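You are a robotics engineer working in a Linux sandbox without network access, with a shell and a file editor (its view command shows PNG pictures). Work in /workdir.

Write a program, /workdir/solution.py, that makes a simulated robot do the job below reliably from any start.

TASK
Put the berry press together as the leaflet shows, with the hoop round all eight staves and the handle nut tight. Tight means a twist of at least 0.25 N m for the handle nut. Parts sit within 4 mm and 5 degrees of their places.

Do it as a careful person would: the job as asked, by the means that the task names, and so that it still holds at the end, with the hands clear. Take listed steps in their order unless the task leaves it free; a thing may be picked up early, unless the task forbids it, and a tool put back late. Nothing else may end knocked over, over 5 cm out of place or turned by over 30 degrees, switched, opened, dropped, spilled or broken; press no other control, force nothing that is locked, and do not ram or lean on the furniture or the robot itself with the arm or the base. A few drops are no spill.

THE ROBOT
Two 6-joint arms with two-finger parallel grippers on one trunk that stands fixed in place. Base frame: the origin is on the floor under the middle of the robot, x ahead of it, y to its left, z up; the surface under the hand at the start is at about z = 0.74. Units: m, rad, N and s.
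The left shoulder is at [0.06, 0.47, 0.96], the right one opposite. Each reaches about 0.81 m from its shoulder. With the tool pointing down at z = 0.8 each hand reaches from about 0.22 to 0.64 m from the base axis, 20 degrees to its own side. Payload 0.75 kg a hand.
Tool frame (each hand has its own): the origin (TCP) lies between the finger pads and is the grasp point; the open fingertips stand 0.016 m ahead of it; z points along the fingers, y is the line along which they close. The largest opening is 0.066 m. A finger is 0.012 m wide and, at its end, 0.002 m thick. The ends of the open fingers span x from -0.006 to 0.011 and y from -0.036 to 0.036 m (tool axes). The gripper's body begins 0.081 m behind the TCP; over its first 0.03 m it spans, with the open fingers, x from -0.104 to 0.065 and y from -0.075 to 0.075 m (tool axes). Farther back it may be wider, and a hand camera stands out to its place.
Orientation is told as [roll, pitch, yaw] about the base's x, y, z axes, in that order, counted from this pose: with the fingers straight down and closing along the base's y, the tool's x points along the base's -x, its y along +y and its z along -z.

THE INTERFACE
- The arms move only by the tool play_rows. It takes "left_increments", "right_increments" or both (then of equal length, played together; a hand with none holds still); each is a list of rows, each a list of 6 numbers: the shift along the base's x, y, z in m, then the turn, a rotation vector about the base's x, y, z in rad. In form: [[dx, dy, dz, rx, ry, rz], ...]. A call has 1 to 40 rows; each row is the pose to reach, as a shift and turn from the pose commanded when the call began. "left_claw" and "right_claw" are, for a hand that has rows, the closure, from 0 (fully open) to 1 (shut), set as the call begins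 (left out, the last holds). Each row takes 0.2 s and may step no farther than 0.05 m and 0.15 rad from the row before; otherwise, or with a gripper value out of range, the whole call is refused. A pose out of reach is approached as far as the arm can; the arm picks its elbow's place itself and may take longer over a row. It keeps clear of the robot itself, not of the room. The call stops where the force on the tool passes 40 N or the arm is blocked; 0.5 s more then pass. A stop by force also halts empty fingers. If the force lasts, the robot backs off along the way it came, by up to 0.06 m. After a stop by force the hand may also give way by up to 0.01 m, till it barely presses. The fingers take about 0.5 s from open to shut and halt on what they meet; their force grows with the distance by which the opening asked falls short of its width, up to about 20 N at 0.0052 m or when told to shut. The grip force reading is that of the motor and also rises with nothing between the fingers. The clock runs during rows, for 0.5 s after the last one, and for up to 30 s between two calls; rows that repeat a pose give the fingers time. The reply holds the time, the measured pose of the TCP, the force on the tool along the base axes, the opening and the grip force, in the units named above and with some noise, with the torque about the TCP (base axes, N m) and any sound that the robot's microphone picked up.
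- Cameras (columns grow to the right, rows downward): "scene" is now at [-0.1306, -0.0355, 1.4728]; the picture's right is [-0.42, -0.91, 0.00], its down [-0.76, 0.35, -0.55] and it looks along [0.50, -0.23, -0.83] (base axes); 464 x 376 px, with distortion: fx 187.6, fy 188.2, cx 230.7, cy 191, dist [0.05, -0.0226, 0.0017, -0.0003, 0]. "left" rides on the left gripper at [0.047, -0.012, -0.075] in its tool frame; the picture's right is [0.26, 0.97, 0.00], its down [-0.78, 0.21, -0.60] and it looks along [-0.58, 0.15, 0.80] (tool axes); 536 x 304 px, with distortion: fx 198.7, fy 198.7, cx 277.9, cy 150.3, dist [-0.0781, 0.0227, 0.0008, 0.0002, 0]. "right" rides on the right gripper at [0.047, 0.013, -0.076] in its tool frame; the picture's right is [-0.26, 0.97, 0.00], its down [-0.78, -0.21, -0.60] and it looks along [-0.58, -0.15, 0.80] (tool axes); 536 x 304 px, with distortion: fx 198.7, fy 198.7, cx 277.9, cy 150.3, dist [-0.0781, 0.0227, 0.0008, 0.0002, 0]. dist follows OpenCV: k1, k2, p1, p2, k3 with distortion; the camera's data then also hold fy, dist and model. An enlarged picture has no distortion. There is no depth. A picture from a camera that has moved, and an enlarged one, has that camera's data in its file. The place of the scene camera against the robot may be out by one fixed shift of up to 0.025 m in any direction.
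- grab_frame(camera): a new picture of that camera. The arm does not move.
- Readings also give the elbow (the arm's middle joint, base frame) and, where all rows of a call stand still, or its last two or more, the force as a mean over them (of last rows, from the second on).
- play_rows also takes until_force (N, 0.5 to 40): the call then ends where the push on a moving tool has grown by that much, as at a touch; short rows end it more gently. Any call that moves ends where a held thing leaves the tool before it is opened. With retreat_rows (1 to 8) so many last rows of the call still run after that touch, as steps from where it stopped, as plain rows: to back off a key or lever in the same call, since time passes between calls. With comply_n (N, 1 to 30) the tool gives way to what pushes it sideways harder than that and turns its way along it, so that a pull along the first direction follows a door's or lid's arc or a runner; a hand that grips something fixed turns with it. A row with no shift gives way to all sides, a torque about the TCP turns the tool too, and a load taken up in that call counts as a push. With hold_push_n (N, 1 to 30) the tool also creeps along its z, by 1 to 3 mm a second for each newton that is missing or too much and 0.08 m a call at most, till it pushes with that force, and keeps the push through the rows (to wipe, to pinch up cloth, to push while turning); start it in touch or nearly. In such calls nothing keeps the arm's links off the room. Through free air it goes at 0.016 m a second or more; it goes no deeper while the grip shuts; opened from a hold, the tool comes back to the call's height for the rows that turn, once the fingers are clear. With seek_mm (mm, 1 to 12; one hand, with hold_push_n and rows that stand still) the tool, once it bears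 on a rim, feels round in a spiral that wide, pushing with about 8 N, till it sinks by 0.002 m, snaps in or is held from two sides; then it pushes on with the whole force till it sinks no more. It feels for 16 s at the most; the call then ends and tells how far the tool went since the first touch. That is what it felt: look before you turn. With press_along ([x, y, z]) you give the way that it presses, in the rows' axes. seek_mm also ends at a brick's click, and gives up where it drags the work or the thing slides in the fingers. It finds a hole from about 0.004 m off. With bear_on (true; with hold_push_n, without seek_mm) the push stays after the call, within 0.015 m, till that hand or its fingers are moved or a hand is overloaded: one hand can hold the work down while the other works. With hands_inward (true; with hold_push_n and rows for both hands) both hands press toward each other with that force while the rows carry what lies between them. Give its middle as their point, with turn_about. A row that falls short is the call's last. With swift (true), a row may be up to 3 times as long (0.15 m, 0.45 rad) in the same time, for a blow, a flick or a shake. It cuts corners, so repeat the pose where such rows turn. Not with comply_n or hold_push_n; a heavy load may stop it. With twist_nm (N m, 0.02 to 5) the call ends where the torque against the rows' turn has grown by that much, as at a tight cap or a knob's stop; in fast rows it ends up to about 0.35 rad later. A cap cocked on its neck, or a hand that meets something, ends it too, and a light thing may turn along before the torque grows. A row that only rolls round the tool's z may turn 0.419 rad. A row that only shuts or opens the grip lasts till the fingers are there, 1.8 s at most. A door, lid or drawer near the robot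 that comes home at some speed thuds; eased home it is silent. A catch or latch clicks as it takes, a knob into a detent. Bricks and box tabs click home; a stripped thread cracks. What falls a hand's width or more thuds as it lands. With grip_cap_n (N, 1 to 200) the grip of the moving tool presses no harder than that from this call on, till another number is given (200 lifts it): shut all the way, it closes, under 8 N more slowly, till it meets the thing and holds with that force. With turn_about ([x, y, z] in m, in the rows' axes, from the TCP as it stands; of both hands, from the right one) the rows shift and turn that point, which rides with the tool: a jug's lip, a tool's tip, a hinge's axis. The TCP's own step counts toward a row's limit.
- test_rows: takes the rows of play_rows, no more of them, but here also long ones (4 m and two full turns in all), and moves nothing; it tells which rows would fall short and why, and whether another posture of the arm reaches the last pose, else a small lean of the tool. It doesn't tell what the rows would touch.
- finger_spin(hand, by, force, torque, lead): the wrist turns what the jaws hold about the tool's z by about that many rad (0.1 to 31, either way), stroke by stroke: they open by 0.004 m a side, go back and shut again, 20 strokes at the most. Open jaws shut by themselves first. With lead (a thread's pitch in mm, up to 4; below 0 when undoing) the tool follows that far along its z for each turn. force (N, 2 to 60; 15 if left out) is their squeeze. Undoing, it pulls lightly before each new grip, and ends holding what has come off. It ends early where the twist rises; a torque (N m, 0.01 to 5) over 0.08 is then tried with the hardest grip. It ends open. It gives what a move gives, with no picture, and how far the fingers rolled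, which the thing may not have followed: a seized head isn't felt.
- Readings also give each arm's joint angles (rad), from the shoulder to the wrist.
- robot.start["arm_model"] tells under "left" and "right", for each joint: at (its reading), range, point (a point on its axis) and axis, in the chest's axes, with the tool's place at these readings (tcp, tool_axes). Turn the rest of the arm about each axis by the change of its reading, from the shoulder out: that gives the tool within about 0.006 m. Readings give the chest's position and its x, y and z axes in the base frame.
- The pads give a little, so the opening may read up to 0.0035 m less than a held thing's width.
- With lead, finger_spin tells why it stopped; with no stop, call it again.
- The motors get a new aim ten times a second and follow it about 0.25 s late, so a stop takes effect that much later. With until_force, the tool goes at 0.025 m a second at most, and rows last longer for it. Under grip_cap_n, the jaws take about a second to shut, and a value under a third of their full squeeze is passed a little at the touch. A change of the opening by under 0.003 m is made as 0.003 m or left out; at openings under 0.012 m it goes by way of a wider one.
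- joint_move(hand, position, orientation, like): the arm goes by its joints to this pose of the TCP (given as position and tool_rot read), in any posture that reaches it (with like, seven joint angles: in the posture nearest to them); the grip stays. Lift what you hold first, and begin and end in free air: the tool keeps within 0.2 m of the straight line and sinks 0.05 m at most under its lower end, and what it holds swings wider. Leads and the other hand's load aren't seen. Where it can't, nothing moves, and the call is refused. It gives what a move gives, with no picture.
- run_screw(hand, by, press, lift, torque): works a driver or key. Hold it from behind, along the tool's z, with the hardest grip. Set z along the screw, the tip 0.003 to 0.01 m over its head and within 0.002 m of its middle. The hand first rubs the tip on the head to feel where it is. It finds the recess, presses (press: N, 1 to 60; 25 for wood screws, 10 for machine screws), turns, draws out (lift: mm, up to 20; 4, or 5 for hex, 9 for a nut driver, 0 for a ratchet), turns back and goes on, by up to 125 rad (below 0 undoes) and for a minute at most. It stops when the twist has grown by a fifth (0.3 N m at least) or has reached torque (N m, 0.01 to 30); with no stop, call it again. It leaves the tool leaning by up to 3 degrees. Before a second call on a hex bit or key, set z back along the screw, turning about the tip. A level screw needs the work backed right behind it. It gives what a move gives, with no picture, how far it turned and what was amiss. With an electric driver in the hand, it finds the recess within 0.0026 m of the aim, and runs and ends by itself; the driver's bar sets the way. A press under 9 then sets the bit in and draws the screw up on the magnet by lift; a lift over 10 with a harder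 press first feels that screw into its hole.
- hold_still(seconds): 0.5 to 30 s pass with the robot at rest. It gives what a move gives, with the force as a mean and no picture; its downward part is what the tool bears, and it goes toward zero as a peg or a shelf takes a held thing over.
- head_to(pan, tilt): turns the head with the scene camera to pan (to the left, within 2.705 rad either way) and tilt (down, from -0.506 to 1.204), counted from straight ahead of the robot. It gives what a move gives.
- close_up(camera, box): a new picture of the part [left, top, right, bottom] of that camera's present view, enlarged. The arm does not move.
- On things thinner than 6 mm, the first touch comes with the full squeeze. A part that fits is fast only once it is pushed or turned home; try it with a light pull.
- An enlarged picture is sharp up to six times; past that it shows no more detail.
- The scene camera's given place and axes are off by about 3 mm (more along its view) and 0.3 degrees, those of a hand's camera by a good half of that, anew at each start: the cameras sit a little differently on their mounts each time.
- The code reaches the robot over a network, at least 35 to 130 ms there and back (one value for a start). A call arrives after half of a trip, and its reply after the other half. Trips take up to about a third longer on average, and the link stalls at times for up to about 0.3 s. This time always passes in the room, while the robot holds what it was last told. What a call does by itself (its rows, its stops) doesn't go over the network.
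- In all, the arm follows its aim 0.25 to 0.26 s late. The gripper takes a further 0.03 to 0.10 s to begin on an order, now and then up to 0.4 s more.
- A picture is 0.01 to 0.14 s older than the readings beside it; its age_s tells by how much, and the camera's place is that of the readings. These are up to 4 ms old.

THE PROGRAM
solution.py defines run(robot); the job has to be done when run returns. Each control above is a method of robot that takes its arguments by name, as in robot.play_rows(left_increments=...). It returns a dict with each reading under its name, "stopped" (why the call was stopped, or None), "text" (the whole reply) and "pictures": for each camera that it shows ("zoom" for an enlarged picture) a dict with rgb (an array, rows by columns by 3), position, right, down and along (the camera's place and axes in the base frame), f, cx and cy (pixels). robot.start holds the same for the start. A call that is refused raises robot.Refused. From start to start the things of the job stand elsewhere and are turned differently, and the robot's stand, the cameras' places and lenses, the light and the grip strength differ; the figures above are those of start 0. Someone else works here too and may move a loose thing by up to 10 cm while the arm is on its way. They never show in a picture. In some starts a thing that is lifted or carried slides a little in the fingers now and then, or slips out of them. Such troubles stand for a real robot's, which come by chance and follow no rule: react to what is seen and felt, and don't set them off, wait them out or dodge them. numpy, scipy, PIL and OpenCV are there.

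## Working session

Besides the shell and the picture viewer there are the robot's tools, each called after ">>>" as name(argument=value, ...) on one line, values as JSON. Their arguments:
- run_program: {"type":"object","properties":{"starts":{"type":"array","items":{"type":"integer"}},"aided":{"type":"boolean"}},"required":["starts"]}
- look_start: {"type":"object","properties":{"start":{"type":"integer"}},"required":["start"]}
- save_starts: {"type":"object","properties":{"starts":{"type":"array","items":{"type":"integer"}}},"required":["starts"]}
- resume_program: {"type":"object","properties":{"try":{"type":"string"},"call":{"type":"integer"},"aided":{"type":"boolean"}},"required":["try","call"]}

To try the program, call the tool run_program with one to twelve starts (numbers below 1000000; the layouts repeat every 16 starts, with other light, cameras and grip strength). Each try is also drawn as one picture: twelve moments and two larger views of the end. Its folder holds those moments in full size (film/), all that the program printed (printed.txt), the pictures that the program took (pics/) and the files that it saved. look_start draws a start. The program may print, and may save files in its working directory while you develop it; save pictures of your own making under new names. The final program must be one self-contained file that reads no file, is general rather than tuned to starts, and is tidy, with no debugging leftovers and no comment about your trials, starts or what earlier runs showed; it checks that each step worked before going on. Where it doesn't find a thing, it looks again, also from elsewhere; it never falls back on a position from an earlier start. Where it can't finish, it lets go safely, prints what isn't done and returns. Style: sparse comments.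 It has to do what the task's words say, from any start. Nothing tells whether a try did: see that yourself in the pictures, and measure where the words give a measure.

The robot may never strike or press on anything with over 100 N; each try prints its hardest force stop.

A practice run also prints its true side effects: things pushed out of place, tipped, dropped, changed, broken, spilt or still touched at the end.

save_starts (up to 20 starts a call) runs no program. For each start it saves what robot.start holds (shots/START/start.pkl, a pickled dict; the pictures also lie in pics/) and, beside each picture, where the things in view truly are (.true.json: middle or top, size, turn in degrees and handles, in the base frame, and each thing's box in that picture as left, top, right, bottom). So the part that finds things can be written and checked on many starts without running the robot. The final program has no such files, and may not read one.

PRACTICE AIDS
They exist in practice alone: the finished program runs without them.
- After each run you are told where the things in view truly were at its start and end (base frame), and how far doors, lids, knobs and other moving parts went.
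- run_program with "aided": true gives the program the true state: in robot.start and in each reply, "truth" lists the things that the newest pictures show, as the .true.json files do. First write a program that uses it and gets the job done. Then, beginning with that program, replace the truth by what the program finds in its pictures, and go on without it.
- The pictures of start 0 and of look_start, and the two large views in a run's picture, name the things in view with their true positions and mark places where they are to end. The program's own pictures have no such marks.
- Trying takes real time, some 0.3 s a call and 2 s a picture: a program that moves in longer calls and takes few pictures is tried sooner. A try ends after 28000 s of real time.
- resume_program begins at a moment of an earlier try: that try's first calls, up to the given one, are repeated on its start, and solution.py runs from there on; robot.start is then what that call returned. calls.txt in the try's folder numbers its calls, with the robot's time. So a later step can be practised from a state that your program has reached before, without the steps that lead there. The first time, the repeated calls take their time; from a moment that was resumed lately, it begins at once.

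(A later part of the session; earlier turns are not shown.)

```bash
cd /workdir; cat src/a_geom.py src/d_arm.py
```

```text
"""Assembles the berry press: looks, picks, carries and fits each part in the leaflet's order."""
import itertools

import cv2
import numpy as np
from scipy import ndimage
from scipy.optimize import least_squares
from scipy.spatial import ConvexHull
from scipy.spatial.transform import Rotation

MM, DEG = 1e-3, np.pi / 180
TABLE = 0.74
X, Y, Z = np.eye(3)


class Trouble(Exception):
    """A step did not work as planned."""


# ---------------------------------------------------------------- poses

def norm(v):
    return np.linalg.norm(v, axis=-1)


def unit(v):
    return v / np.maximum(norm(v)[..., None], 1e-15)


def dot(a, b):
    return (a * b).sum(-1)


def wrap(a, period=2 * np.pi):
    return (a + period / 2) % period - period / 2


def skew(v):
    return np.cross(np.eye(3), v[..., None, :])


def rot(vector):
    K, angle = skew(unit(vector)), norm(vector)[..., None, None]
    return np.eye(3) + np.sin(angle) * K + (1 - np.cos(angle)) * (K @ K)


def rotvec(R):
    return Rotation.from_matrix(R[..., :3, :3].reshape(-1, 3, 3)).as_rotvec().reshape(R.shape[:-2] + (3,))


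def pose(p=(0, 0, 0), R=None):
    p, R = np.asarray(p, float), np.eye(3) if R is None else R
    T = np.zeros(np.broadcast_shapes(p.shape[:-1], R.shape[:-2]) + (4, 4))
    T[..., :3, :3], T[..., :3, 3], T[..., 3, 3] = R, p, 1
    return T


def spin(axis, angle):
    return pose(R=rot(np.multiply.outer(angle, axis)))


def inv(T):
    return np.linalg.inv(T)


def apply(T, points):
    return points @ np.swapaxes(T[..., :3, :3], -1, -2) + T[..., None, :3, 3]


def nudged(T, x):
    """T shifted by x[:3] and turned about its origin by x[3:], in the outer axes."""
    return pose(T[..., :3, 3] + x[..., :3], rot(x[..., 3:]) @ T[..., :3, :3])


def offset(T, ref):
    """The inverse of nudged."""
    return np.concatenate([T[..., :3, 3] - ref[..., :3, 3], rotvec(T @ inv(ref))], -1)


def raised(T, height):
    return pose(Z * height) @ T


def heading(T):
    return np.arctan2(T[..., 1, 0], T[..., 0, 0])


# ---------------------------------------------------------------- shapes (sizes in mm)

def slab(x0, x1, y0, y1, z0, z1):
    return np.array(list(itertools.product((x0, x1), (y0, y1), (z0, z1))), float)


def box(x, y, z0, z1):
    return slab(-x, x, -y, y, z0, z1)


def circle(r, z, n=None):
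    n = n or 8 * int(2.5 + r / 12)
    a = (np.arange(n) + 0.5) * 2 * np.pi / n
    return np.c_[r * np.cos(a), r * np.sin(a), np.full(n, z)]


def drum(r, z0, z1):
    return np.r_[circle(r, z0), circle(r, z1)]


def ball(r, centre):
    return np.vstack([circle(r * np.cos(a), r * np.sin(a), 16) for a in np.linspace(-1.4, 1.4, 9)]) + centre


def around(points, n):
    return [apply(spin(Z, k * 2 * np.pi / n), points) for k in range(n)]


class Shape:
    """A union of convex pieces, with points sampled along its edges and bores."""

    def __init__(self, pieces, bores=(), step=3 * MM):
        self.pieces = [p * MM for p in pieces]
        self.planes, rows = [], []
        for corners in self.pieces:
            hull = ConvexHull(corners)
            faces = hull.equations
            self.planes.append(np.unique(faces.round(7), axis=0))
            for i, k in np.argwhere(hull.neighbors > np.arange(len(faces))[:, None]):
                n1, n2 = faces[i, :3], faces[hull.neighbors[i, k], :3]
                if n1 @ n2 < 0.9999:
                    a, b = corners[np.delete(hull.simplices[i], k)]
                    n = max(1, round(norm(b - a) / step))
                    rows += [np.r_[a + (b - a) * (m + 0.5) / n, unit(b - a), n1, n2] for m in range(n)]
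        for r, z, side in bores:
            for p in circle(r * MM, z * MM, max(20, int(6.3 * r * MM / step))):
                inward = -unit(p * [1, 1, 0])
                rows.append(np.r_[p, np.cross(Z, inward), side * Z, unit(inward - 3 * side * Z)])
        rows = np.array(rows)
        rows = rows[self.distance(rows[:, :3]) > -0.2 * MM]
        self.points, self.tangents, self.n1, self.n2 = np.split(rows, 4, axis=1)
        corners = np.vstack(self.pieces)
        self.corners = corners[ConvexHull(corners).vertices]
        self.centre = (corners.min(0) + corners.max(0)) / 2
        self.radius = norm(corners - self.centre).max()

    def distance(self, points):
        """Signed distance, a little short near corners."""
        return np.min([(points @ f[:, :3].T + f[:, 3]).max(-1) for f in self.planes], axis=0)

    def hides(self, eye, points, grow=0.0):
        """Which of the lines from the eye to the points pass through the shape."""
        hit = np.zeros(len(points), bool)
        for f in self.planes:
            a, b = f[:, :3] @ eye + f[:, 3] - grow, (points - eye) @ f[:, :3].T
            t = -a / np.where(np.abs(b) < 1e-12, 1e-12, b)
            hit |= np.where(b < 0, t, 0).max(1).clip(0) < np.where(b >= 0, t, 1).min(1).clip(None, 1)
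        return hit

    def edges(self, eye):
        """Visible edge points, their outward directions, and which lie on the outline or border a face."""
        ray = unit(eye - self.points)
        d1, d2 = dot(self.n1, ray), dot(self.n2, ray)
        smooth = dot(self.n1, self.n2) > 0.9
        keep = np.where(smooth, d1 * d2 < 0, np.maximum(d1, d2) > 0.03)
        keep[keep] = ~self.hides(eye, self.points[keep], -0.15 * MM)
        points, ray, n1, n2 = self.points[keep], ray[keep], self.n1[keep], self.n2[keep]
        first = (d1[keep] > 0) & ((d2[keep] <= 0) | (n1[:, 2] >= n2[:, 2]))
        face, other = np.where(first[:, None], n1, n2), np.where(first[:, None], n2, n1)
        out = unit(np.cross(self.tangents[keep], ray))
        out *= np.sign(dot(out, other - face * dot(face, other)[:, None]) + 1e-9)[:, None]
        mean = n1 + n2
        out = np.where(smooth[keep, None], unit(mean - ray * dot(mean, ray)[:, None]), out)
        outline = ~self.hides(eye, points + out * 1.5 * MM - ray * 0.3)
        return points, out, outline, face


def stave_shape():
    return Shape([box(6, 18.5, 0, 80), np.r_[box(3, 16.5, 79, 96), box(1.2, 16.5, 100, 100)]])


def turned_shape(r, height, hub=None, plate=None):
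    pieces = [drum(r, 0, plate), drum(hub, plate - 1, height)] if hub else [drum(r, 0, height)]
    return Shape(pieces, [(8.4, height, 1), (8.4, 0, -1)], step=(2 + r / 40) * MM)


def hoop_shape():
    side = np.array([(r, s * r * np.tan(np.pi / 8), z) for r in (62, 68) for s in (-1, 1) for z in (0, 16)])
    return Shape(around(side, 8) + around(slab(67, 95.5, -6, 6, 1, 15), 2), step=5 * MM)


def nut_shape():
    bar = drum(5, -39.2, 39.2)[:, [2, 0, 1]] + Z * 14.3
    return Shape([drum(17.4, 0, 24), bar, *around(ball(7.9, (39.2, 0, 14.3)), 2)], [(8.4, 24, 1), (8.4, 0, -1)], step=2.5 * MM)


def base_shape():
    return Shape([drum(97.5, 32.2, 50.3), slab(-116.7, -90, -15.2, 15.2, 27.3, 37.3)]
                 + around(slab(47, 69, -22.3, 22.3, 48, 56), 8) + around(slab(60, 112, -14, 14, 0, 3.5), 3),
                 [(91.3, 50.3, 1)], step=6 * MM)


def finger_shape(side):
    wrist = slab(-22.5, 22, 6, 25.5, -42.5, -42.5)
    heel = np.r_[slab(-22.5, 27.8, 6, 26.6, -45.8, -57.8)]
    pieces = [np.r_[slab(-2, 9, 0, 2.1, 16, 16), wrist], np.r_[wrist, heel], slab(-22, 21, 6, 26.6, -57.8, -81)]
    return Shape([p * [1, side, 1] for p in pieces], step=6 * MM)


class Kind:
    """A sort of thing: its shape, colour, and the ways it can rest on the table (turn, period of yaw)."""

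    def __init__(self, name, shape, colour=None, count=0, rests=()):
        self.name, self.shape, self.colour, self.count = name, shape, colour, count
        self.rests = []
        for turn, period in rests:
            R = rot(turn)
            low = (shape.corners @ R.T)[:, 2].min()
            self.rests.append((pose(-(R @ shape.centre) * [1, 1, 0] - Z * low, R), period))


class Thing:
    def __init__(self, kind, T, rest=0, score=0.0):
        self.kind, self.T, self.rest = kind, T, rest
        self.score, self.shown, self.rise = score, 1.0, 0.0

    @property
    def centre(self):
        return self.T[:3, :3] @ self.kind.shape.centre + self.T[:3, 3]

    def distance(self, points):
        return self.kind.shape.distance(apply(inv(self.T), points))


UP, ON_SIDE, OVER = 0 * X, Y * np.pi / 2, X * np.pi
STAVE = Kind("stave", stave_shape(), "wood", 8, [(UP, np.pi), (ON_SIDE, 2 * np.pi), (X * np.pi / 2, 2 * np.pi)])
SLEEVE = Kind("sleeve", turned_shape(17, 70), "wood", 1, [(UP, 0), (ON_SIDE, np.pi)])
DISC = Kind("pressing disc", turned_shape(48, 28, 22, 11.5), "wood", 1, [(UP, 0), (OVER, 0)])
SPACER = Kind("spacer", turned_shape(27, 18), "walnut", 2, [(UP, 0)])
HEAD = Kind("thrust head", turned_shape(28, 16, 18, 8.5), "red", 1, [(UP, 0), (OVER, 0)])
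RING = Kind("brass ring", turned_shape(16, 8), "brass", 1, [(UP, 0)])
HOOP = Kind("hoop", hoop_shape(), "iron", 1, [(UP, np.pi)])
NUT = Kind("handle nut", nut_shape(), "iron", 1, [(UP, np.pi)])
PARTS = (STAVE, SLEEVE, DISC, SPACER, HEAD, RING, HOOP, NUT)
RACK = Kind("rack", Shape([box(63, 99.3, 0, 28.7), box(66, 113.4, 0, 4.4)], step=8 * MM), "green", 1, [(UP, np.pi)])
PEG = Kind("peg", Shape([drum(13.5, 0, 5.5), drum(6, 4, 12.5)]), "green", 1, [(UP, 0)])
BASE = Kind("base", base_shape(), "red")
SCREW = Kind("screw", Shape([np.r_[drum(8, 50, 202), circle(5, 210, 16)]], step=6 * MM))
FINGERS = [Kind("finger", finger_shape(side), "iron") for side in (1, -1)]


# ---------------------------------------------------------------- the arms

LOW = np.array([-2.2, -1.7, 0.45, -2.9, 0.22, -3.0])
HIGH = np.array([2.2, 1.19, 2.7, 2.9, 2.13, 3.0])
EASE = np.array([0.3, 0.15, 0.6, 1.4, 0.3, 0.4])
PLAY = np.array([5.5, 10.5, 8, 3, 2, 5]) * 1e-3  # how far friction lets each joint trail its aim
DOWN = np.diag([-1.0, 1, -1])
TIP = np.array([3.5, 0, 16]) * MM
DECK_EDGE = np.array([0.174, 0, 0.834])
HAND_CORE = np.array([(0, 0, -190), (0, 0, -145), (0, 42, -95), (0, -42, -95), (28, 0, -90), (-75, 0, -120), (0, 28, -40), (0, -28, -40), (0, 0, 4)]) * MM

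GRIPPER = Kind("gripper", Shape([box(29, 79, -115, -77), slab(25, 72, -33, 33, -109, -66), slab(-114, -25, -30, 30, -154, -92),
                                 box(39, 44, -239, -111)], step=0.1))
FOREARM = Kind("forearm", Shape([drum(40, -40, 320)], step=0.1))


def skin(shape, step):
    """Points spread over a shape's surface."""
    points = []
    for corners in shape.pieces:
        for triangle in corners[ConvexHull(corners).simplices]:
            n = int(2 * norm(triangle - np.roll(triangle, 1, 0)).max() / step) + 1
            points.append(np.array([(i, j, n - i - j) for i in range(n + 1) for j in range(n + 1 - i)]) @ triangle / n)
    points = np.vstack([shape.corners] + points)
    return points[np.unique(np.rint(points / step), axis=0, return_index=True)[1]]


FINGER_SKIN, GRIPPER_SKIN, FOREARM_SKIN = (skin(k.shape, s * MM) for k, s in ((FINGERS[0], 5), (GRIPPER, 13), (FOREARM, 20)))


def hand_points(gap):
    finger = FINGER_SKIN + Y * gap / 2
    return np.vstack([finger, finger * [1, -1, 1], GRIPPER_SKIN])


class Arm:
    """An arm's geometry as its motors read it, and the errors of that reading."""

    def __init__(self, name):
        self.name = name
        self.shoulder = np.array([0.06, 0.47 if name == "left" else -0.47, 0.96])
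        self.shift, self.bias = np.zeros(3), np.zeros(6)
        self.park = self.inverse(pose(self.shoulder * [0, 1.06, 0] + [0.29, 0, 1.15], DOWN))

    def links(self, q):
        forearm = pose(self.shoulder) @ spin(Z, q[..., 0]) @ spin(Y, q[..., 1]) @ pose([0.06, 0, 0.3]) @ spin(Y, q[..., 2])
        return forearm, forearm @ pose(Z * 0.3) @ spin(Z, q[..., 3]) @ spin(Y, q[..., 4]) @ spin(Z, q[..., 5]) @ pose(Z * 0.2)

    def forward(self, q):
        return self.links(q)[1]

    def inverse(self, T):
        x, y, z = np.moveaxis(T[..., :3, 3] - 0.2 * T[..., :3, 2] - self.shoulder, -1, 0)
        pan, out, upper = np.arctan2(y, x), np.hypot(x, y), np.hypot(0.06, 0.3)
        reach = np.hypot(out, z)
        lean = np.arctan2(out, z) - np.arccos(((upper ** 2 + reach ** 2 - 0.09) / (2 * upper * reach)).clip(-1, 1))
        lift, fore = lean - np.arctan2(0.06, 0.3), np.arctan2(out - upper * np.sin(lean), z - upper * np.cos(lean))
        M = (spin(Y, -fore) @ spin(Z, -pan) @ T)[..., :3, :3]
        return np.stack([pan, lift, wrap(fore - lift), np.arctan2(M[..., 1, 2], M[..., 0, 2]), np.arccos(M[..., 2, 2].clip(-1, 1)),
                         np.arctan2(M[..., 2, 1], -M[..., 2, 0])], -1)

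    def strain(self, q, leeway=0.0):
        """How awkward postures are; infinite out of reach or too near the robot's own deck."""
        out = 0.06 * np.cos(q[..., 1]) + 0.3 * (np.sin(q[..., 1]) + np.sin(q[..., 1] + q[..., 2]))
        room = np.concatenate([np.minimum(q - LOW, HIGH - q) / EASE, (out[..., None] - 0.16) / 0.08, np.ones_like(q[..., :1])], -1)
        able = (room > -leeway).all(-1)
        over = (apply(self.forward(q[able]), HAND_CORE) - DECK_EDGE)[..., ::2]
        room[able, -1:] = (norm(over.clip(0)).min(-1, keepdims=True) - 0.048) / 0.018
        return np.where((room > -leeway).all(-1), (1 - room).clip(0) ** 2 @ [3, 3, 7, 3, 4, 3, 3, 3], np.inf)

    def tool_at(self, q):
        return pose(self.shift) @ self.forward(q + self.bias)

    def joints(self, T):
        return self.inverse(pose(-self.shift) @ T) - self.bias

    def body(self, q, carried):
        """Points on the forearm and the given ones, which ride on the tool."""
        forearm, tool = (pose(self.shift) @ T for T in self.links(q + self.bias))
        return np.concatenate([apply(forearm, FOREARM_SKIN), apply(tool, carried)], -2)


class Terrain:
    """The table as a height map, grown by a series of margins (mm)."""

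    CORNER = np.array([0.05, -1.05, TABLE])
    MARGINS = np.array([0, 1, 2, 3, 5, 7, 10, 14, 20, 28])

    def __init__(self, things):
        height = np.full((900, 1800), -99, np.int16)
        pieces = [(apply(t.T, p) - self.CORNER) / MM for t in things for p in t.kind.shape.pieces]
        for piece in sorted(pieces, key=lambda p: p[:, 2].max()):
            cv2.fillConvexPoly(height, cv2.convexHull(np.rint(piece[:, 1::-1]).astype(np.int32)), round(piece[:, 2].max()))
        levels = []
        for margin in range(self.MARGINS[-1] + 1):
            if margin in self.MARGINS:
                levels.append(height)
            height = cv2.dilate(height, cv2.getStructuringElement(cv2.MORPH_RECT if margin % 2 else cv2.MORPH_CROSS, (3, 3)))
        self.levels = np.stack(levels, -1)

    def clearance(self, points):
        """For each set of points, its distance (mm) from the things; none if it touches the table."""
        p = ((points - self.CORNER) / MM).reshape(-1, 3)
        i, j = np.rint(p[:, :2]).astype(int).clip(0, [899, 1799]).T
        near = p[:, 2] < self.levels[i, j, -1] + self.MARGINS[-1]
        clear = np.where(p[:, 2] < 1, 0.0, self.MARGINS[-1])
        above = p[near, 2:] - self.levels[i[near], j[near]]
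        clear[near] = np.minimum(clear[near], np.maximum(above, np.r_[0, self.MARGINS[:-1]]).min(1))
        return clear.reshape(points.shape[:-1]).min(-1)


def route(arm, start, goal, carried, terrain):
    """Postures, one for each row, that lead over the things and slow down near them."""

    def lookouts(q):
        T = arm.tool_at(q)
        inward = unit((arm.shoulder - T[:3, 3]) * [1, 1, 0])
        found = arm.joints(pose([Z * up + inward * back for up in (0.03, 0.07, 0.11, 0.16) for back in (0, up / 2)]) @ T)
        return [q] + list(found[np.isfinite(arm.strain(found)) & (np.abs(found - q).max(1) < 1.2)])

    def leg(a, b):
        key = a.tobytes() + b.tobytes()
        if key not in legs:
            qs = np.linspace(a, b, int(np.abs((b - a) * [0.6, 0.6, 0.5, 0.25, 0.25, 0.12]).sum() / 0.025) + 2)
            T, points = arm.tool_at(qs), arm.body(qs, carried)
            clear, low = terrain.clearance(points), points[..., 2].min(1) - TABLE
            clear = np.minimum(clear[1:], clear[:-1])
            step = offset(T[1:], T[:-1])
            rows = np.maximum(norm(step[:, :3]) / 0.04, norm(step[:, 3:]) / 0.125) * (1 + 3 * ramp(clear, 26, 4))
            risk = 12 * ramp(clear, 10, 0) ** 2 * rows + 500 * norm(step[:, :2]) * ramp(low[1:], 0.125, 0.07)
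            blocked = (clear < 1) & (norm(T[1:, :3, 3] - first) > 0.04)
            legs[key] = qs[1:], rows, (rows + risk).sum() + (np.inf if blocked.any() else 0)
        return legs[key]

    legs, first, best, least = {}, arm.tool_at(start)[:3, 3], None, np.inf
    ends = sorted(((leg(start, a)[2] + leg(b, goal)[2], i, j, a, b) for i, a in enumerate(lookouts(start))
                   for j, b in enumerate(lookouts(goal))), key=lambda end: end[:3])
    for middle in ([], [arm.park]):
        for cost, _, _, a, b in ends:
            stops = [a, *middle, b]
            if cost + np.abs(np.diff(stops, axis=0)).max(1).sum() * 7 < least:
                cost += sum(leg(p, q)[2] for p, q in itertools.pairwise(stops))
                if cost < least:
                    best, least = [start, *stops, goal], cost
    if best is None:
        raise Trouble("no free way for the arm")
    parts = [leg(p, q) for p, q in itertools.pairwise(best)]
    qs, clock = np.vstack([start] + [p[0] for p in parts]), np.r_[0, np.cumsum(np.concatenate([p[1] for p in parts]))]
    ticks = np.linspace(0, clock[-1], int(clock[-1]) + 2)[1:]
    return np.array([np.interp(ticks, clock, joint) for joint in qs.T]).T
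```

```bash
cd /workdir; cat src/b_see.py src/c_find.py
```

```text
# ---------------------------------------------------------------- seeing

def ramp(v, low, high):
    return np.clip((v - low) / (high - low), 0, 1)


# Memberships from brightness l and log(R/G), log(G/B), each counted from the table's own.
COLOURS = {
    "wood": lambda l, a, b: ramp(b + 0.3 * (l - 0.55).clip(0) * (b > 0), 0.06, 0.13) * ramp(a, 0.48, 0.38),
    "walnut": lambda l, a, b: ramp(a, 0.1, 0.17) * ramp(a, 0.5, 0.4) * ramp(b, -0.03, 0.03) * ramp(b, 0.24, 0.18) * ramp(l, 0.45, 0.2),
    "brass": lambda l, a, b: ramp(b - 0.6 * a - 0.12 * l.clip(-1, 0.4), 0.13, 0.22),
    "red": lambda l, a, b: ramp(a, 0.25, 0.42) * ramp(b, 0.12, 0.04),
    "iron": lambda l, a, b: ramp(-a - b, 0.11, 0.2) * ramp(l, 0.45, 0.15) * ramp(b - a, 0.09, 0.04),
    "green": lambda l, a, b: ramp(b - a, 0.03, 0.08) * ramp(a, -0.1, -0.16),
    "white": lambda l, a, b: ramp(l, 0.25, 0.4) * ramp(a + b, -0.1, -0.16),
    "table": lambda l, a, b: ramp(np.hypot(a, b), 0.16, 0.1) * ramp(l, 0.65, 0.5),
}


class View:
    """An undistorted picture, the pose it was taken from and the things known to be in the way."""

    def __init__(self, rgb, T, f, centre, blockers=(), tint=None):
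        self.T, self.f, self.centre, self.blockers = T, f, np.array(centre, float), list(blockers)
        self.size = np.array(rgb.shape[1::-1])
        self.rgb = cv2.GaussianBlur(rgb.astype(np.float32), (0, 0), 0.7) + 6
        soft = np.array(cv2.split(cv2.GaussianBlur(self.rgb - 6, (0, 0), 0.9)))
        r, g, b = np.log(soft + 4) + 0.55 * (soft / 255) ** 5  # undoes the camera's flattening of highlights
        self.features = np.array([(r + g + b) / 3, r - g, g - b])
        self.tint = self.table_tint(tint)
        self.features -= self.tint[:, None, None]
        self.maps = {}

    @property
    def eye(self):
        return self.T[:3, 3]

    def table_tint(self, known):
        grid = np.stack(np.meshgrid(*(np.arange(2, n, 5) for n in self.size)), -1).reshape(-1, 2)
        spots = self.on_plane(grid, TABLE)
        grid = grid[(np.abs(spots[:, :2] - [0.48, -0.22]) < [0.26, 0.62]).all(1) & (self.mask(self.blockers)[grid[:, 1], grid[:, 0]] == 0)]
        found = self.features[:, grid[:, 1], grid[:, 0]].T
        tint = np.array([4.5, 0.16, 0.22]) if known is None else known
        for width in (0.2, 0.14, 0.1, 0.07) if known is None else (0.08, 0.06):
            near = norm(found[:, 1:] - tint[1:]) < width
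            if near.sum() > 150:
                tint = np.median(found[near], axis=0)
        return tint.astype(np.float32)

    def colour(self, name):
        if name not in self.maps:
            self.maps[name] = COLOURS[name](*self.features).astype(np.float32)
        return self.maps[name]

    def project(self, points):
        local = (points - self.eye) @ self.T[:3, :3]
        return local[..., :2] / local[..., 2:].clip(0.003) * self.f + self.centre

    def on_plane(self, pixels, z):
        rays = np.c_[(pixels - self.centre) / self.f, np.ones(len(pixels))] @ self.T[:3, :3].T
        return self.eye + rays * ((z - self.eye[2]) / rays[:, 2:].clip(None, -1e-3))

    def scale(self, points):
        return self.f / ((points - self.eye) @ self.T[:3, 2]).clip(0.003)

    def holds(self, pixels, margin=3):
        return ((pixels > margin) & (pixels < self.size - 1 - margin)).all(-1)

    def at(self, image, pixels, outside=0):
        u = np.rint(pixels.clip(0, self.size - 1)).astype(int)
        return np.where(self.holds(pixels, 0), image[u[..., 1], u[..., 0]], outside)

    def mask(self, things, grow=0):
        mask = np.zeros(self.size[::-1], np.uint8)
        for thing in things:
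            for piece in thing.kind.shape.pieces:
                u = self.project(apply(thing.T, piece)).clip(-8000, 8000)
                cv2.fillConvexPoly(mask, cv2.convexHull((u * 8).astype(np.int32)), 1, shift=3)
        return cv2.dilate(mask, np.ones((2 * grow + 1,) * 2, np.uint8))

    def unhidden(self, points, others, grow=1.5 * MM):
        free = self.holds(self.project(points))
        for other in others:
            rays, to = unit(points - self.eye), other.centre - self.eye
            test = free & (norm(np.cross(rays, to)) < other.kind.shape.radius + grow)
            if test.any():
                back = inv(other.T)
                ends = apply(back, points[test] - rays[test] * 2 * grow)
                free[test] = ~other.kind.shape.hides(apply(back, self.eye)[0], ends, grow)
        return free


def match_edges(view, thing, reach, others):
    """For each visible model edge point, the likeliest picture edge along its normal."""
    R = thing.T[:3, :3]
    points, out, outline, face = thing.kind.shape.edges(apply(inv(thing.T), view.eye)[0])
    points, out, top = apply(thing.T, points), out @ R.T, face @ R[2] > 0.7
    keep = view.unhidden(points, others + view.blockers)
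    if keep.sum() < 4:
        return None
    points, out, outline, top = points[keep], out[keep], outline[keep], top[keep]
    u, scale = view.project(points), view.scale(points)
    normal = unit(view.project(points + out * 1e-4) - u)
    sigma = (reach * scale).clip(1.2)
    step = np.clip(np.median(sigma) / 7, 0.5, 3)
    span, side = max(1, round(1.1 / step)), max(1, round(2.6 / step))
    n = int(2.3 * min(sigma.max(), 2 * np.median(sigma)) / step) + side + span
    s = np.arange(-n, n + 1) * step
    line = (u[:, None] + normal[:, None] * s[:, None]).astype(np.float32)

    def across(image, k):
        values = cv2.remap(image, line, None, cv2.INTER_LINEAR, borderMode=cv2.BORDER_REPLICATE)
        return np.roll(values, k, 1), np.roll(values, -k, 1)

    inner, outer = across(view.rgb, span)
    change = 2 * (outer - inner) / (outer + inner)
    light = change.mean(2)
    strength = np.sqrt(light ** 2 + 6 * ((change - light[..., None]) ** 2).sum(2))
    before, after = np.roll(strength, 1, 1), np.roll(strength, -1, 1)
    peak = (strength > before) & (strength >= after) & (np.abs(s) < (n - side - 0.5) * step)
    fitting = np.where(top[:, None], np.where(light < 0, 0.9, 0.2), 0.6)
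    if thing.kind.colour:
        inner, outer = across(view.colour(thing.kind.colour), side)
        fitting = np.where(outline[:, None], 0.12 + 0.88 * inner * (1 - 0.6 * outer), fitting)
    merit = peak * ramp(strength, 0.03, 0.3) * fitting
    best = (merit * np.exp(-0.5 * (s / sigma[:, None]) ** 2)).argmax(1)
    pick = np.arange(len(u)), best
    curve = (before + after - 2 * strength)[pick].clip(None, -1e-6)
    shift = s[best] + step * (0.5 * (before - after)[pick] / curve).clip(-0.5, 0.5)
    plane = unit(np.cross(np.c_[u + normal * shift[:, None] - view.centre, np.full(len(u), view.f)],
                          np.c_[-normal[:, 1], normal[:, 0], 0 * shift])) @ view.T[:3, :3].T
    noise = np.hypot(0.25 * MM, 0.5 / scale)
    return points, plane, dot(plane, view.eye - points), merit[pick], noise, outline


def prior(shift, turn, frame=np.eye(4), pivot=np.zeros(3)):
    """Information on a motion about a pivot, from spreads (mm, degrees) in a frame's axes."""
    A = np.kron(np.eye(2), frame[:3, :3].T)
    A[:3, 3:] = A[:3, :3] @ skew(pivot - frame[:3, 3])
    return A.T @ np.diag(np.r_[np.broadcast_to(shift, 3) * MM, np.broadcast_to(turn, 3) * DEG] ** -2.0) @ A


class Fit:
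    """Moves things as one body, about the first one's centre, until their edges meet those in the views."""

    def __init__(self, views, things, belief, reaches, others=()):
        self.pivot, self.x = things[0].centre, np.zeros(6)
        self.info, self.support, self.seen = np.zeros((6, 6)), 0.0, 0
        for reach in np.array(reaches) * MM:
            moved = [Thing(t.kind, self.motion @ t.T) for t in things]
            found = [match_edges(view, t, reach, [m for m in moved if m is not t] + list(others)) for view in views for t in moved]
            found = [f for f in found if f]
            if not found:
                return
            points, plane, gap, merit, noise, outline = (np.concatenate(c) for c in zip(*found))
            J = np.c_[plane, np.cross(points - self.pivot - self.x[:3], plane)]
            tolerance, dx = np.hypot(reach / 2.5, noise), np.zeros(6)
            for _ in range(4):
                weight = merit / (1 + ((gap - J @ dx) / tolerance) ** 2) / tolerance ** 2 / 4
                self.info = (J.T * weight) @ J
                dx = np.linalg.solve(self.info + belief, J.T @ (weight * gap) - belief @ self.x)
            self.x = self.x + dx
        good = ramp(merit, 0.1, 0.4) * ramp(np.abs(gap - J @ dx) / noise, 3.2, 1.6)
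        share = np.where(outline, 1, 0.4)
        self.support, self.seen = good @ share / share.sum(), len(good)

    @property
    def motion(self):
        return pose(self.pivot + self.x[:3], rot(self.x[3:])) @ pose(-self.pivot)


ZONE = np.array([[0.18, -0.98], [0.84, 0.6]])
ON_TABLE = prior([8, 8, 1.5], [0.3, 0.3, 15])


def in_zone(points):
    return ((points[..., :2] > ZONE[0]) & (points[..., :2] < ZONE[1])).all(-1)


def mosaic(pictures):
    """Joins enlarged pictures from one place into a single one: rgb, focal length, centre."""
    f = max(p["f"] for p in pictures)
    frames = np.array([(np.array([[0, 0], p["rgb"].shape[1::-1]]) - [p["cx"], p["cy"]]) * f / p["f"] for p in pictures])
    centre = -frames[:, 0].min(0)
    rgb = np.zeros((*(frames[:, 1].max(0) + centre).astype(int)[::-1], 3), np.uint8)
    for p, frame in zip(pictures, frames):
        move = np.c_[np.eye(2) * f / p["f"], frame[0] + centre]
        tile = cv2.warpAffine(np.ascontiguousarray(p["rgb"]), move, rgb.shape[1::-1], flags=cv2.INTER_CUBIC)
        shown = cv2.erode(tile.max(2), np.ones((7, 7))) > 0
        both = shown & (rgb[..., 1] > 30)
        gain = np.median(rgb[both, 1] / (tile[both, 1] + 0.1)) if both.any() else 1
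        rgb[shown] = (tile[shown] * gain).clip(0, 255)
    return rgb, f, centre


def blobs(view, found, least, height=0.02):
    """Pixel lists of the patches that are at least so large (m2), largest first."""
    n, labels, stats, middles = cv2.connectedComponentsWithStats(found.astype(np.uint8))
    spots = view.on_plane(middles, TABLE + height)
    area = stats[:, 4] / view.scale(spots) ** 2
    order = [k for k in np.argsort(-area) if k and area[k] > least and in_zone(spots[k])]
    return [cv2.findNonZero((labels == k).astype(np.uint8)).reshape(-1, 2) for k in order]


def laid(kind, T, rest):
    """The thing resting on the table that comes nearest to a pose."""
    R = T[:3, :3] @ kind.rests[rest][0][:3, :3].T
    middle = apply(T, kind.shape.centre)[0]
    return Thing(kind, pose(np.r_[middle[:2], TABLE], rot(Z * np.arctan2(R[1, 0] - R[0, 1], R[0, 0] + R[1, 1]))) @ kind.rests[rest][0], rest)


def settle(view, thing, others, reaches=(3, 2, 1.3, 0.8), belief=ON_TABLE):
    """Refits a thing that rests on the table and scores how well the picture bears it out."""
    fit = Fit([view], [thing], belief, reaches, others=others)
    T = fit.motion @ thing.T
    new = Thing(thing.kind, T, thing.rest)
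    points, out, outline, _ = thing.kind.shape.edges(apply(inv(T), view.eye)[0])
    inside = apply(T, (points - out * 2.2 * MM)[outline])
    shown = view.unhidden(apply(T, points[outline]), others + view.blockers)
    if shown.sum() >= 8:
        new.score = fit.support * view.at(view.colour(thing.kind.colour), view.project(inside[shown])).mean() ** 0.5
    new.shown = shown.mean()
    flat = laid(thing.kind, T, thing.rest)
    new.T, new.rise = flat.T, (new.centre - flat.centre)[2]
    return new


def guesses(view, kind, pixels, unknown):
    """Resting poses of a kind that would cover a patch of its colour."""
    colour = view.colour(kind.colour)
    inner, outer = np.where(unknown, 0.6, colour), np.where(unknown, 0.3, colour)
    hull = np.zeros(colour.shape, np.uint8)
    cv2.fillConvexPoly(hull, cv2.convexHull(pixels), 1)
    cell = 3 * MM if kind.shape.radius < 0.1 else 5 * MM
    pixels = cv2.findNonZero(hull).reshape(-1, 2)
    pixels = pixels[::max(1, len(pixels) // 20000)]
    for index, (rest, period) in enumerate(kind.rests):
        spots = view.on_plane(pixels, TABLE + apply(rest, kind.shape.centre)[0, 2])[:, :2]
        spots = np.unique(np.rint(spots[in_zone(spots)] / cell) @ [1, 1j])
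        if not 0 < len(spots) < 20000:
            continue
        spots = np.c_[spots.real * cell, spots.imag * cell, np.full(len(spots), TABLE)]
        middle, ranked = spots.mean(0), []
        for yaw in np.arange(0, period or 0.1, (7.5 if kind.shape.radius > 0.08 else 15) * DEG):
            T = spin(Z, yaw) @ rest
            points, out, outline, _ = kind.shape.edges(apply(inv(T), view.eye - middle)[0])
            pick = np.flatnonzero(outline)[::max(1, outline.sum() // 36)]
            points, out = apply(T, points[pick]), out[pick] @ T[:3, :3].T

            def cover(image, where, depth, stride=1):
                return view.at(image, view.project(where[:, None] + (points - out * depth * MM)[::stride]), 0.45).mean(1)

            near = spots[np.argsort(-cover(inner, spots, 3, 4) + 0.4 * cover(outer, spots, -4, 4))[:40]]
            score = (cover(inner, near, 1.5) + cover(inner, near, 4.5)) / 2 - 0.5 * cover(outer, near, -2.5)
            ranked.append(Thing(kind, pose(near[score.argmax()]) @ T, index, score.max()))
        ranked.sort(key=lambda t: -t.score)
        chosen = []
        for t in ranked:
            if len(chosen) < 3 and t.score > max(0.45, ranked[0].score - 0.12):
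                if all(norm(offset(t.T, c.T) * [1, 1, 1, 0.03, 0.03, 0.03]) > 0.013 for c in chosen):
                    chosen.append(t)
        yield from chosen


def overlap(a, b):
    if norm(a.centre - b.centre) > a.kind.shape.radius + b.kind.shape.radius:
        return False
    depth = -min(b.distance(apply(a.T, a.kind.shape.points)).min(), a.distance(apply(b.T, b.kind.shape.points)).min())
    return depth > (12 if RACK in (a.kind, b.kind) else 4) * MM


def discover(view, kinds, known):
    """Explains the coloured patches that the known things leave over; later finds may account for hidden halves."""
    found = []
    for name in ("wood", "walnut", "red", "brass", "green", "iron", "wood", "walnut"):
        spent = np.zeros(view.size[::-1], bool)
        solid = cv2.morphologyEx((view.colour(name) > 0.5).astype(np.uint8), cv2.MORPH_OPEN, np.ones((3, 3))) > 0
        for _ in range(24 * any(k.colour == name for k in kinds)):
            others = known + found
            unknown = view.mask(others + view.blockers, 2) > 0
            patches = blobs(view, solid & ~unknown & ~spent, 2.2e-4)
            if not patches:
                break
            fresh = solid & ~unknown
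            best, merit = None, 0
            for kind in (k for k in kinds if k.colour == name):
                for guess in guesses(view, kind, patches[0], unknown):
                    thing = settle(view, guess, others)
                    if thing.score > max(0.45, merit - 0.25) and thing.shown > 0.25 and not any(overlap(thing, o) for o in others):
                        mask = view.mask([thing]) > 0
                        new = (mask & fresh).sum() / max(1, mask.sum())
                        worth = thing.score + 0.25 * new - 0.1 * (thing.T[2, 2] < -0.5)
                        if new > 0.2 and worth > merit:
                            best, merit = thing, worth
            if best:
                found.append(best)
            else:
                spent[patches[0][:, 1], patches[0][:, 0]] = True
    return [settle(view, t, [o for o in known + found if o is not t], (2, 1.3, 0.8)) for t in found]


def press_at(T):
    return [Thing(BASE, T), Thing(SCREW, T)]


def find_base(view):
    """The base's pose as this view has it, height and tilt included."""
    for pixels in blobs(view, cv2.morphologyEx((view.colour("red") > 0.5).astype(np.uint8), cv2.MORPH_OPEN, np.ones((3, 3))), 8e-3, 0.05):
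        spots = view.on_plane(cv2.convexHull(pixels).reshape(-1, 2), TABLE + 0.043)[:, :2]
        moments = cv2.moments((spots / MM).astype(np.float32))
        tries = []
        for yaw in np.arange(0, 360, 20) * DEG:
            T = pose([moments["m10"] / moments["m00"] * MM, moments["m01"] / moments["m00"] * MM, TABLE], rot(Z * yaw))
            fit = Fit([view], press_at(T), prior([20, 20, 10], [0.3, 0.3, 15]), (9, 6, 4, 2.5, 1.5, 1, 0.7))
            tries.append((fit.seen * (fit.support - 0.3), fit.support, fit.motion @ T))
        _, support, T = max(tries, key=lambda t: t[0])
        if support > 0.4:
            return T


def find_leaflet(view, base):
    """The space that the leaflet's stand may take up: all that its white hides of the table."""
    grid = np.mgrid[0.3:0.86:0.004, base[1, 3] - 0.5:base[1, 3] + 0.45:0.004].transpose(1, 2, 0)
    white = view.at(view.colour("white") * (view.mask(press_at(base), 3) == 0), view.project(np.dstack([grid, np.full(grid.shape[:2], TABLE)])))
    white = ndimage.binary_opening(ndimage.binary_closing(white > 0.5, np.ones((3, 3))), np.ones((3, 3)))
    labels, n = ndimage.label(white)
    sizes = np.bincount(labels.ravel())[1:]
    if n and sizes.max() > 150:
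        flat = grid[labels == sizes.argmax() + 1]
        flat = flat[ConvexHull(flat).vertices] / MM
        prism = np.vstack([np.c_[flat, np.full(len(flat), z)] for z in (0, 300)])
        return Thing(Kind("leaflet", Shape([prism], step=0.05)), pose(Z * TABLE))
```

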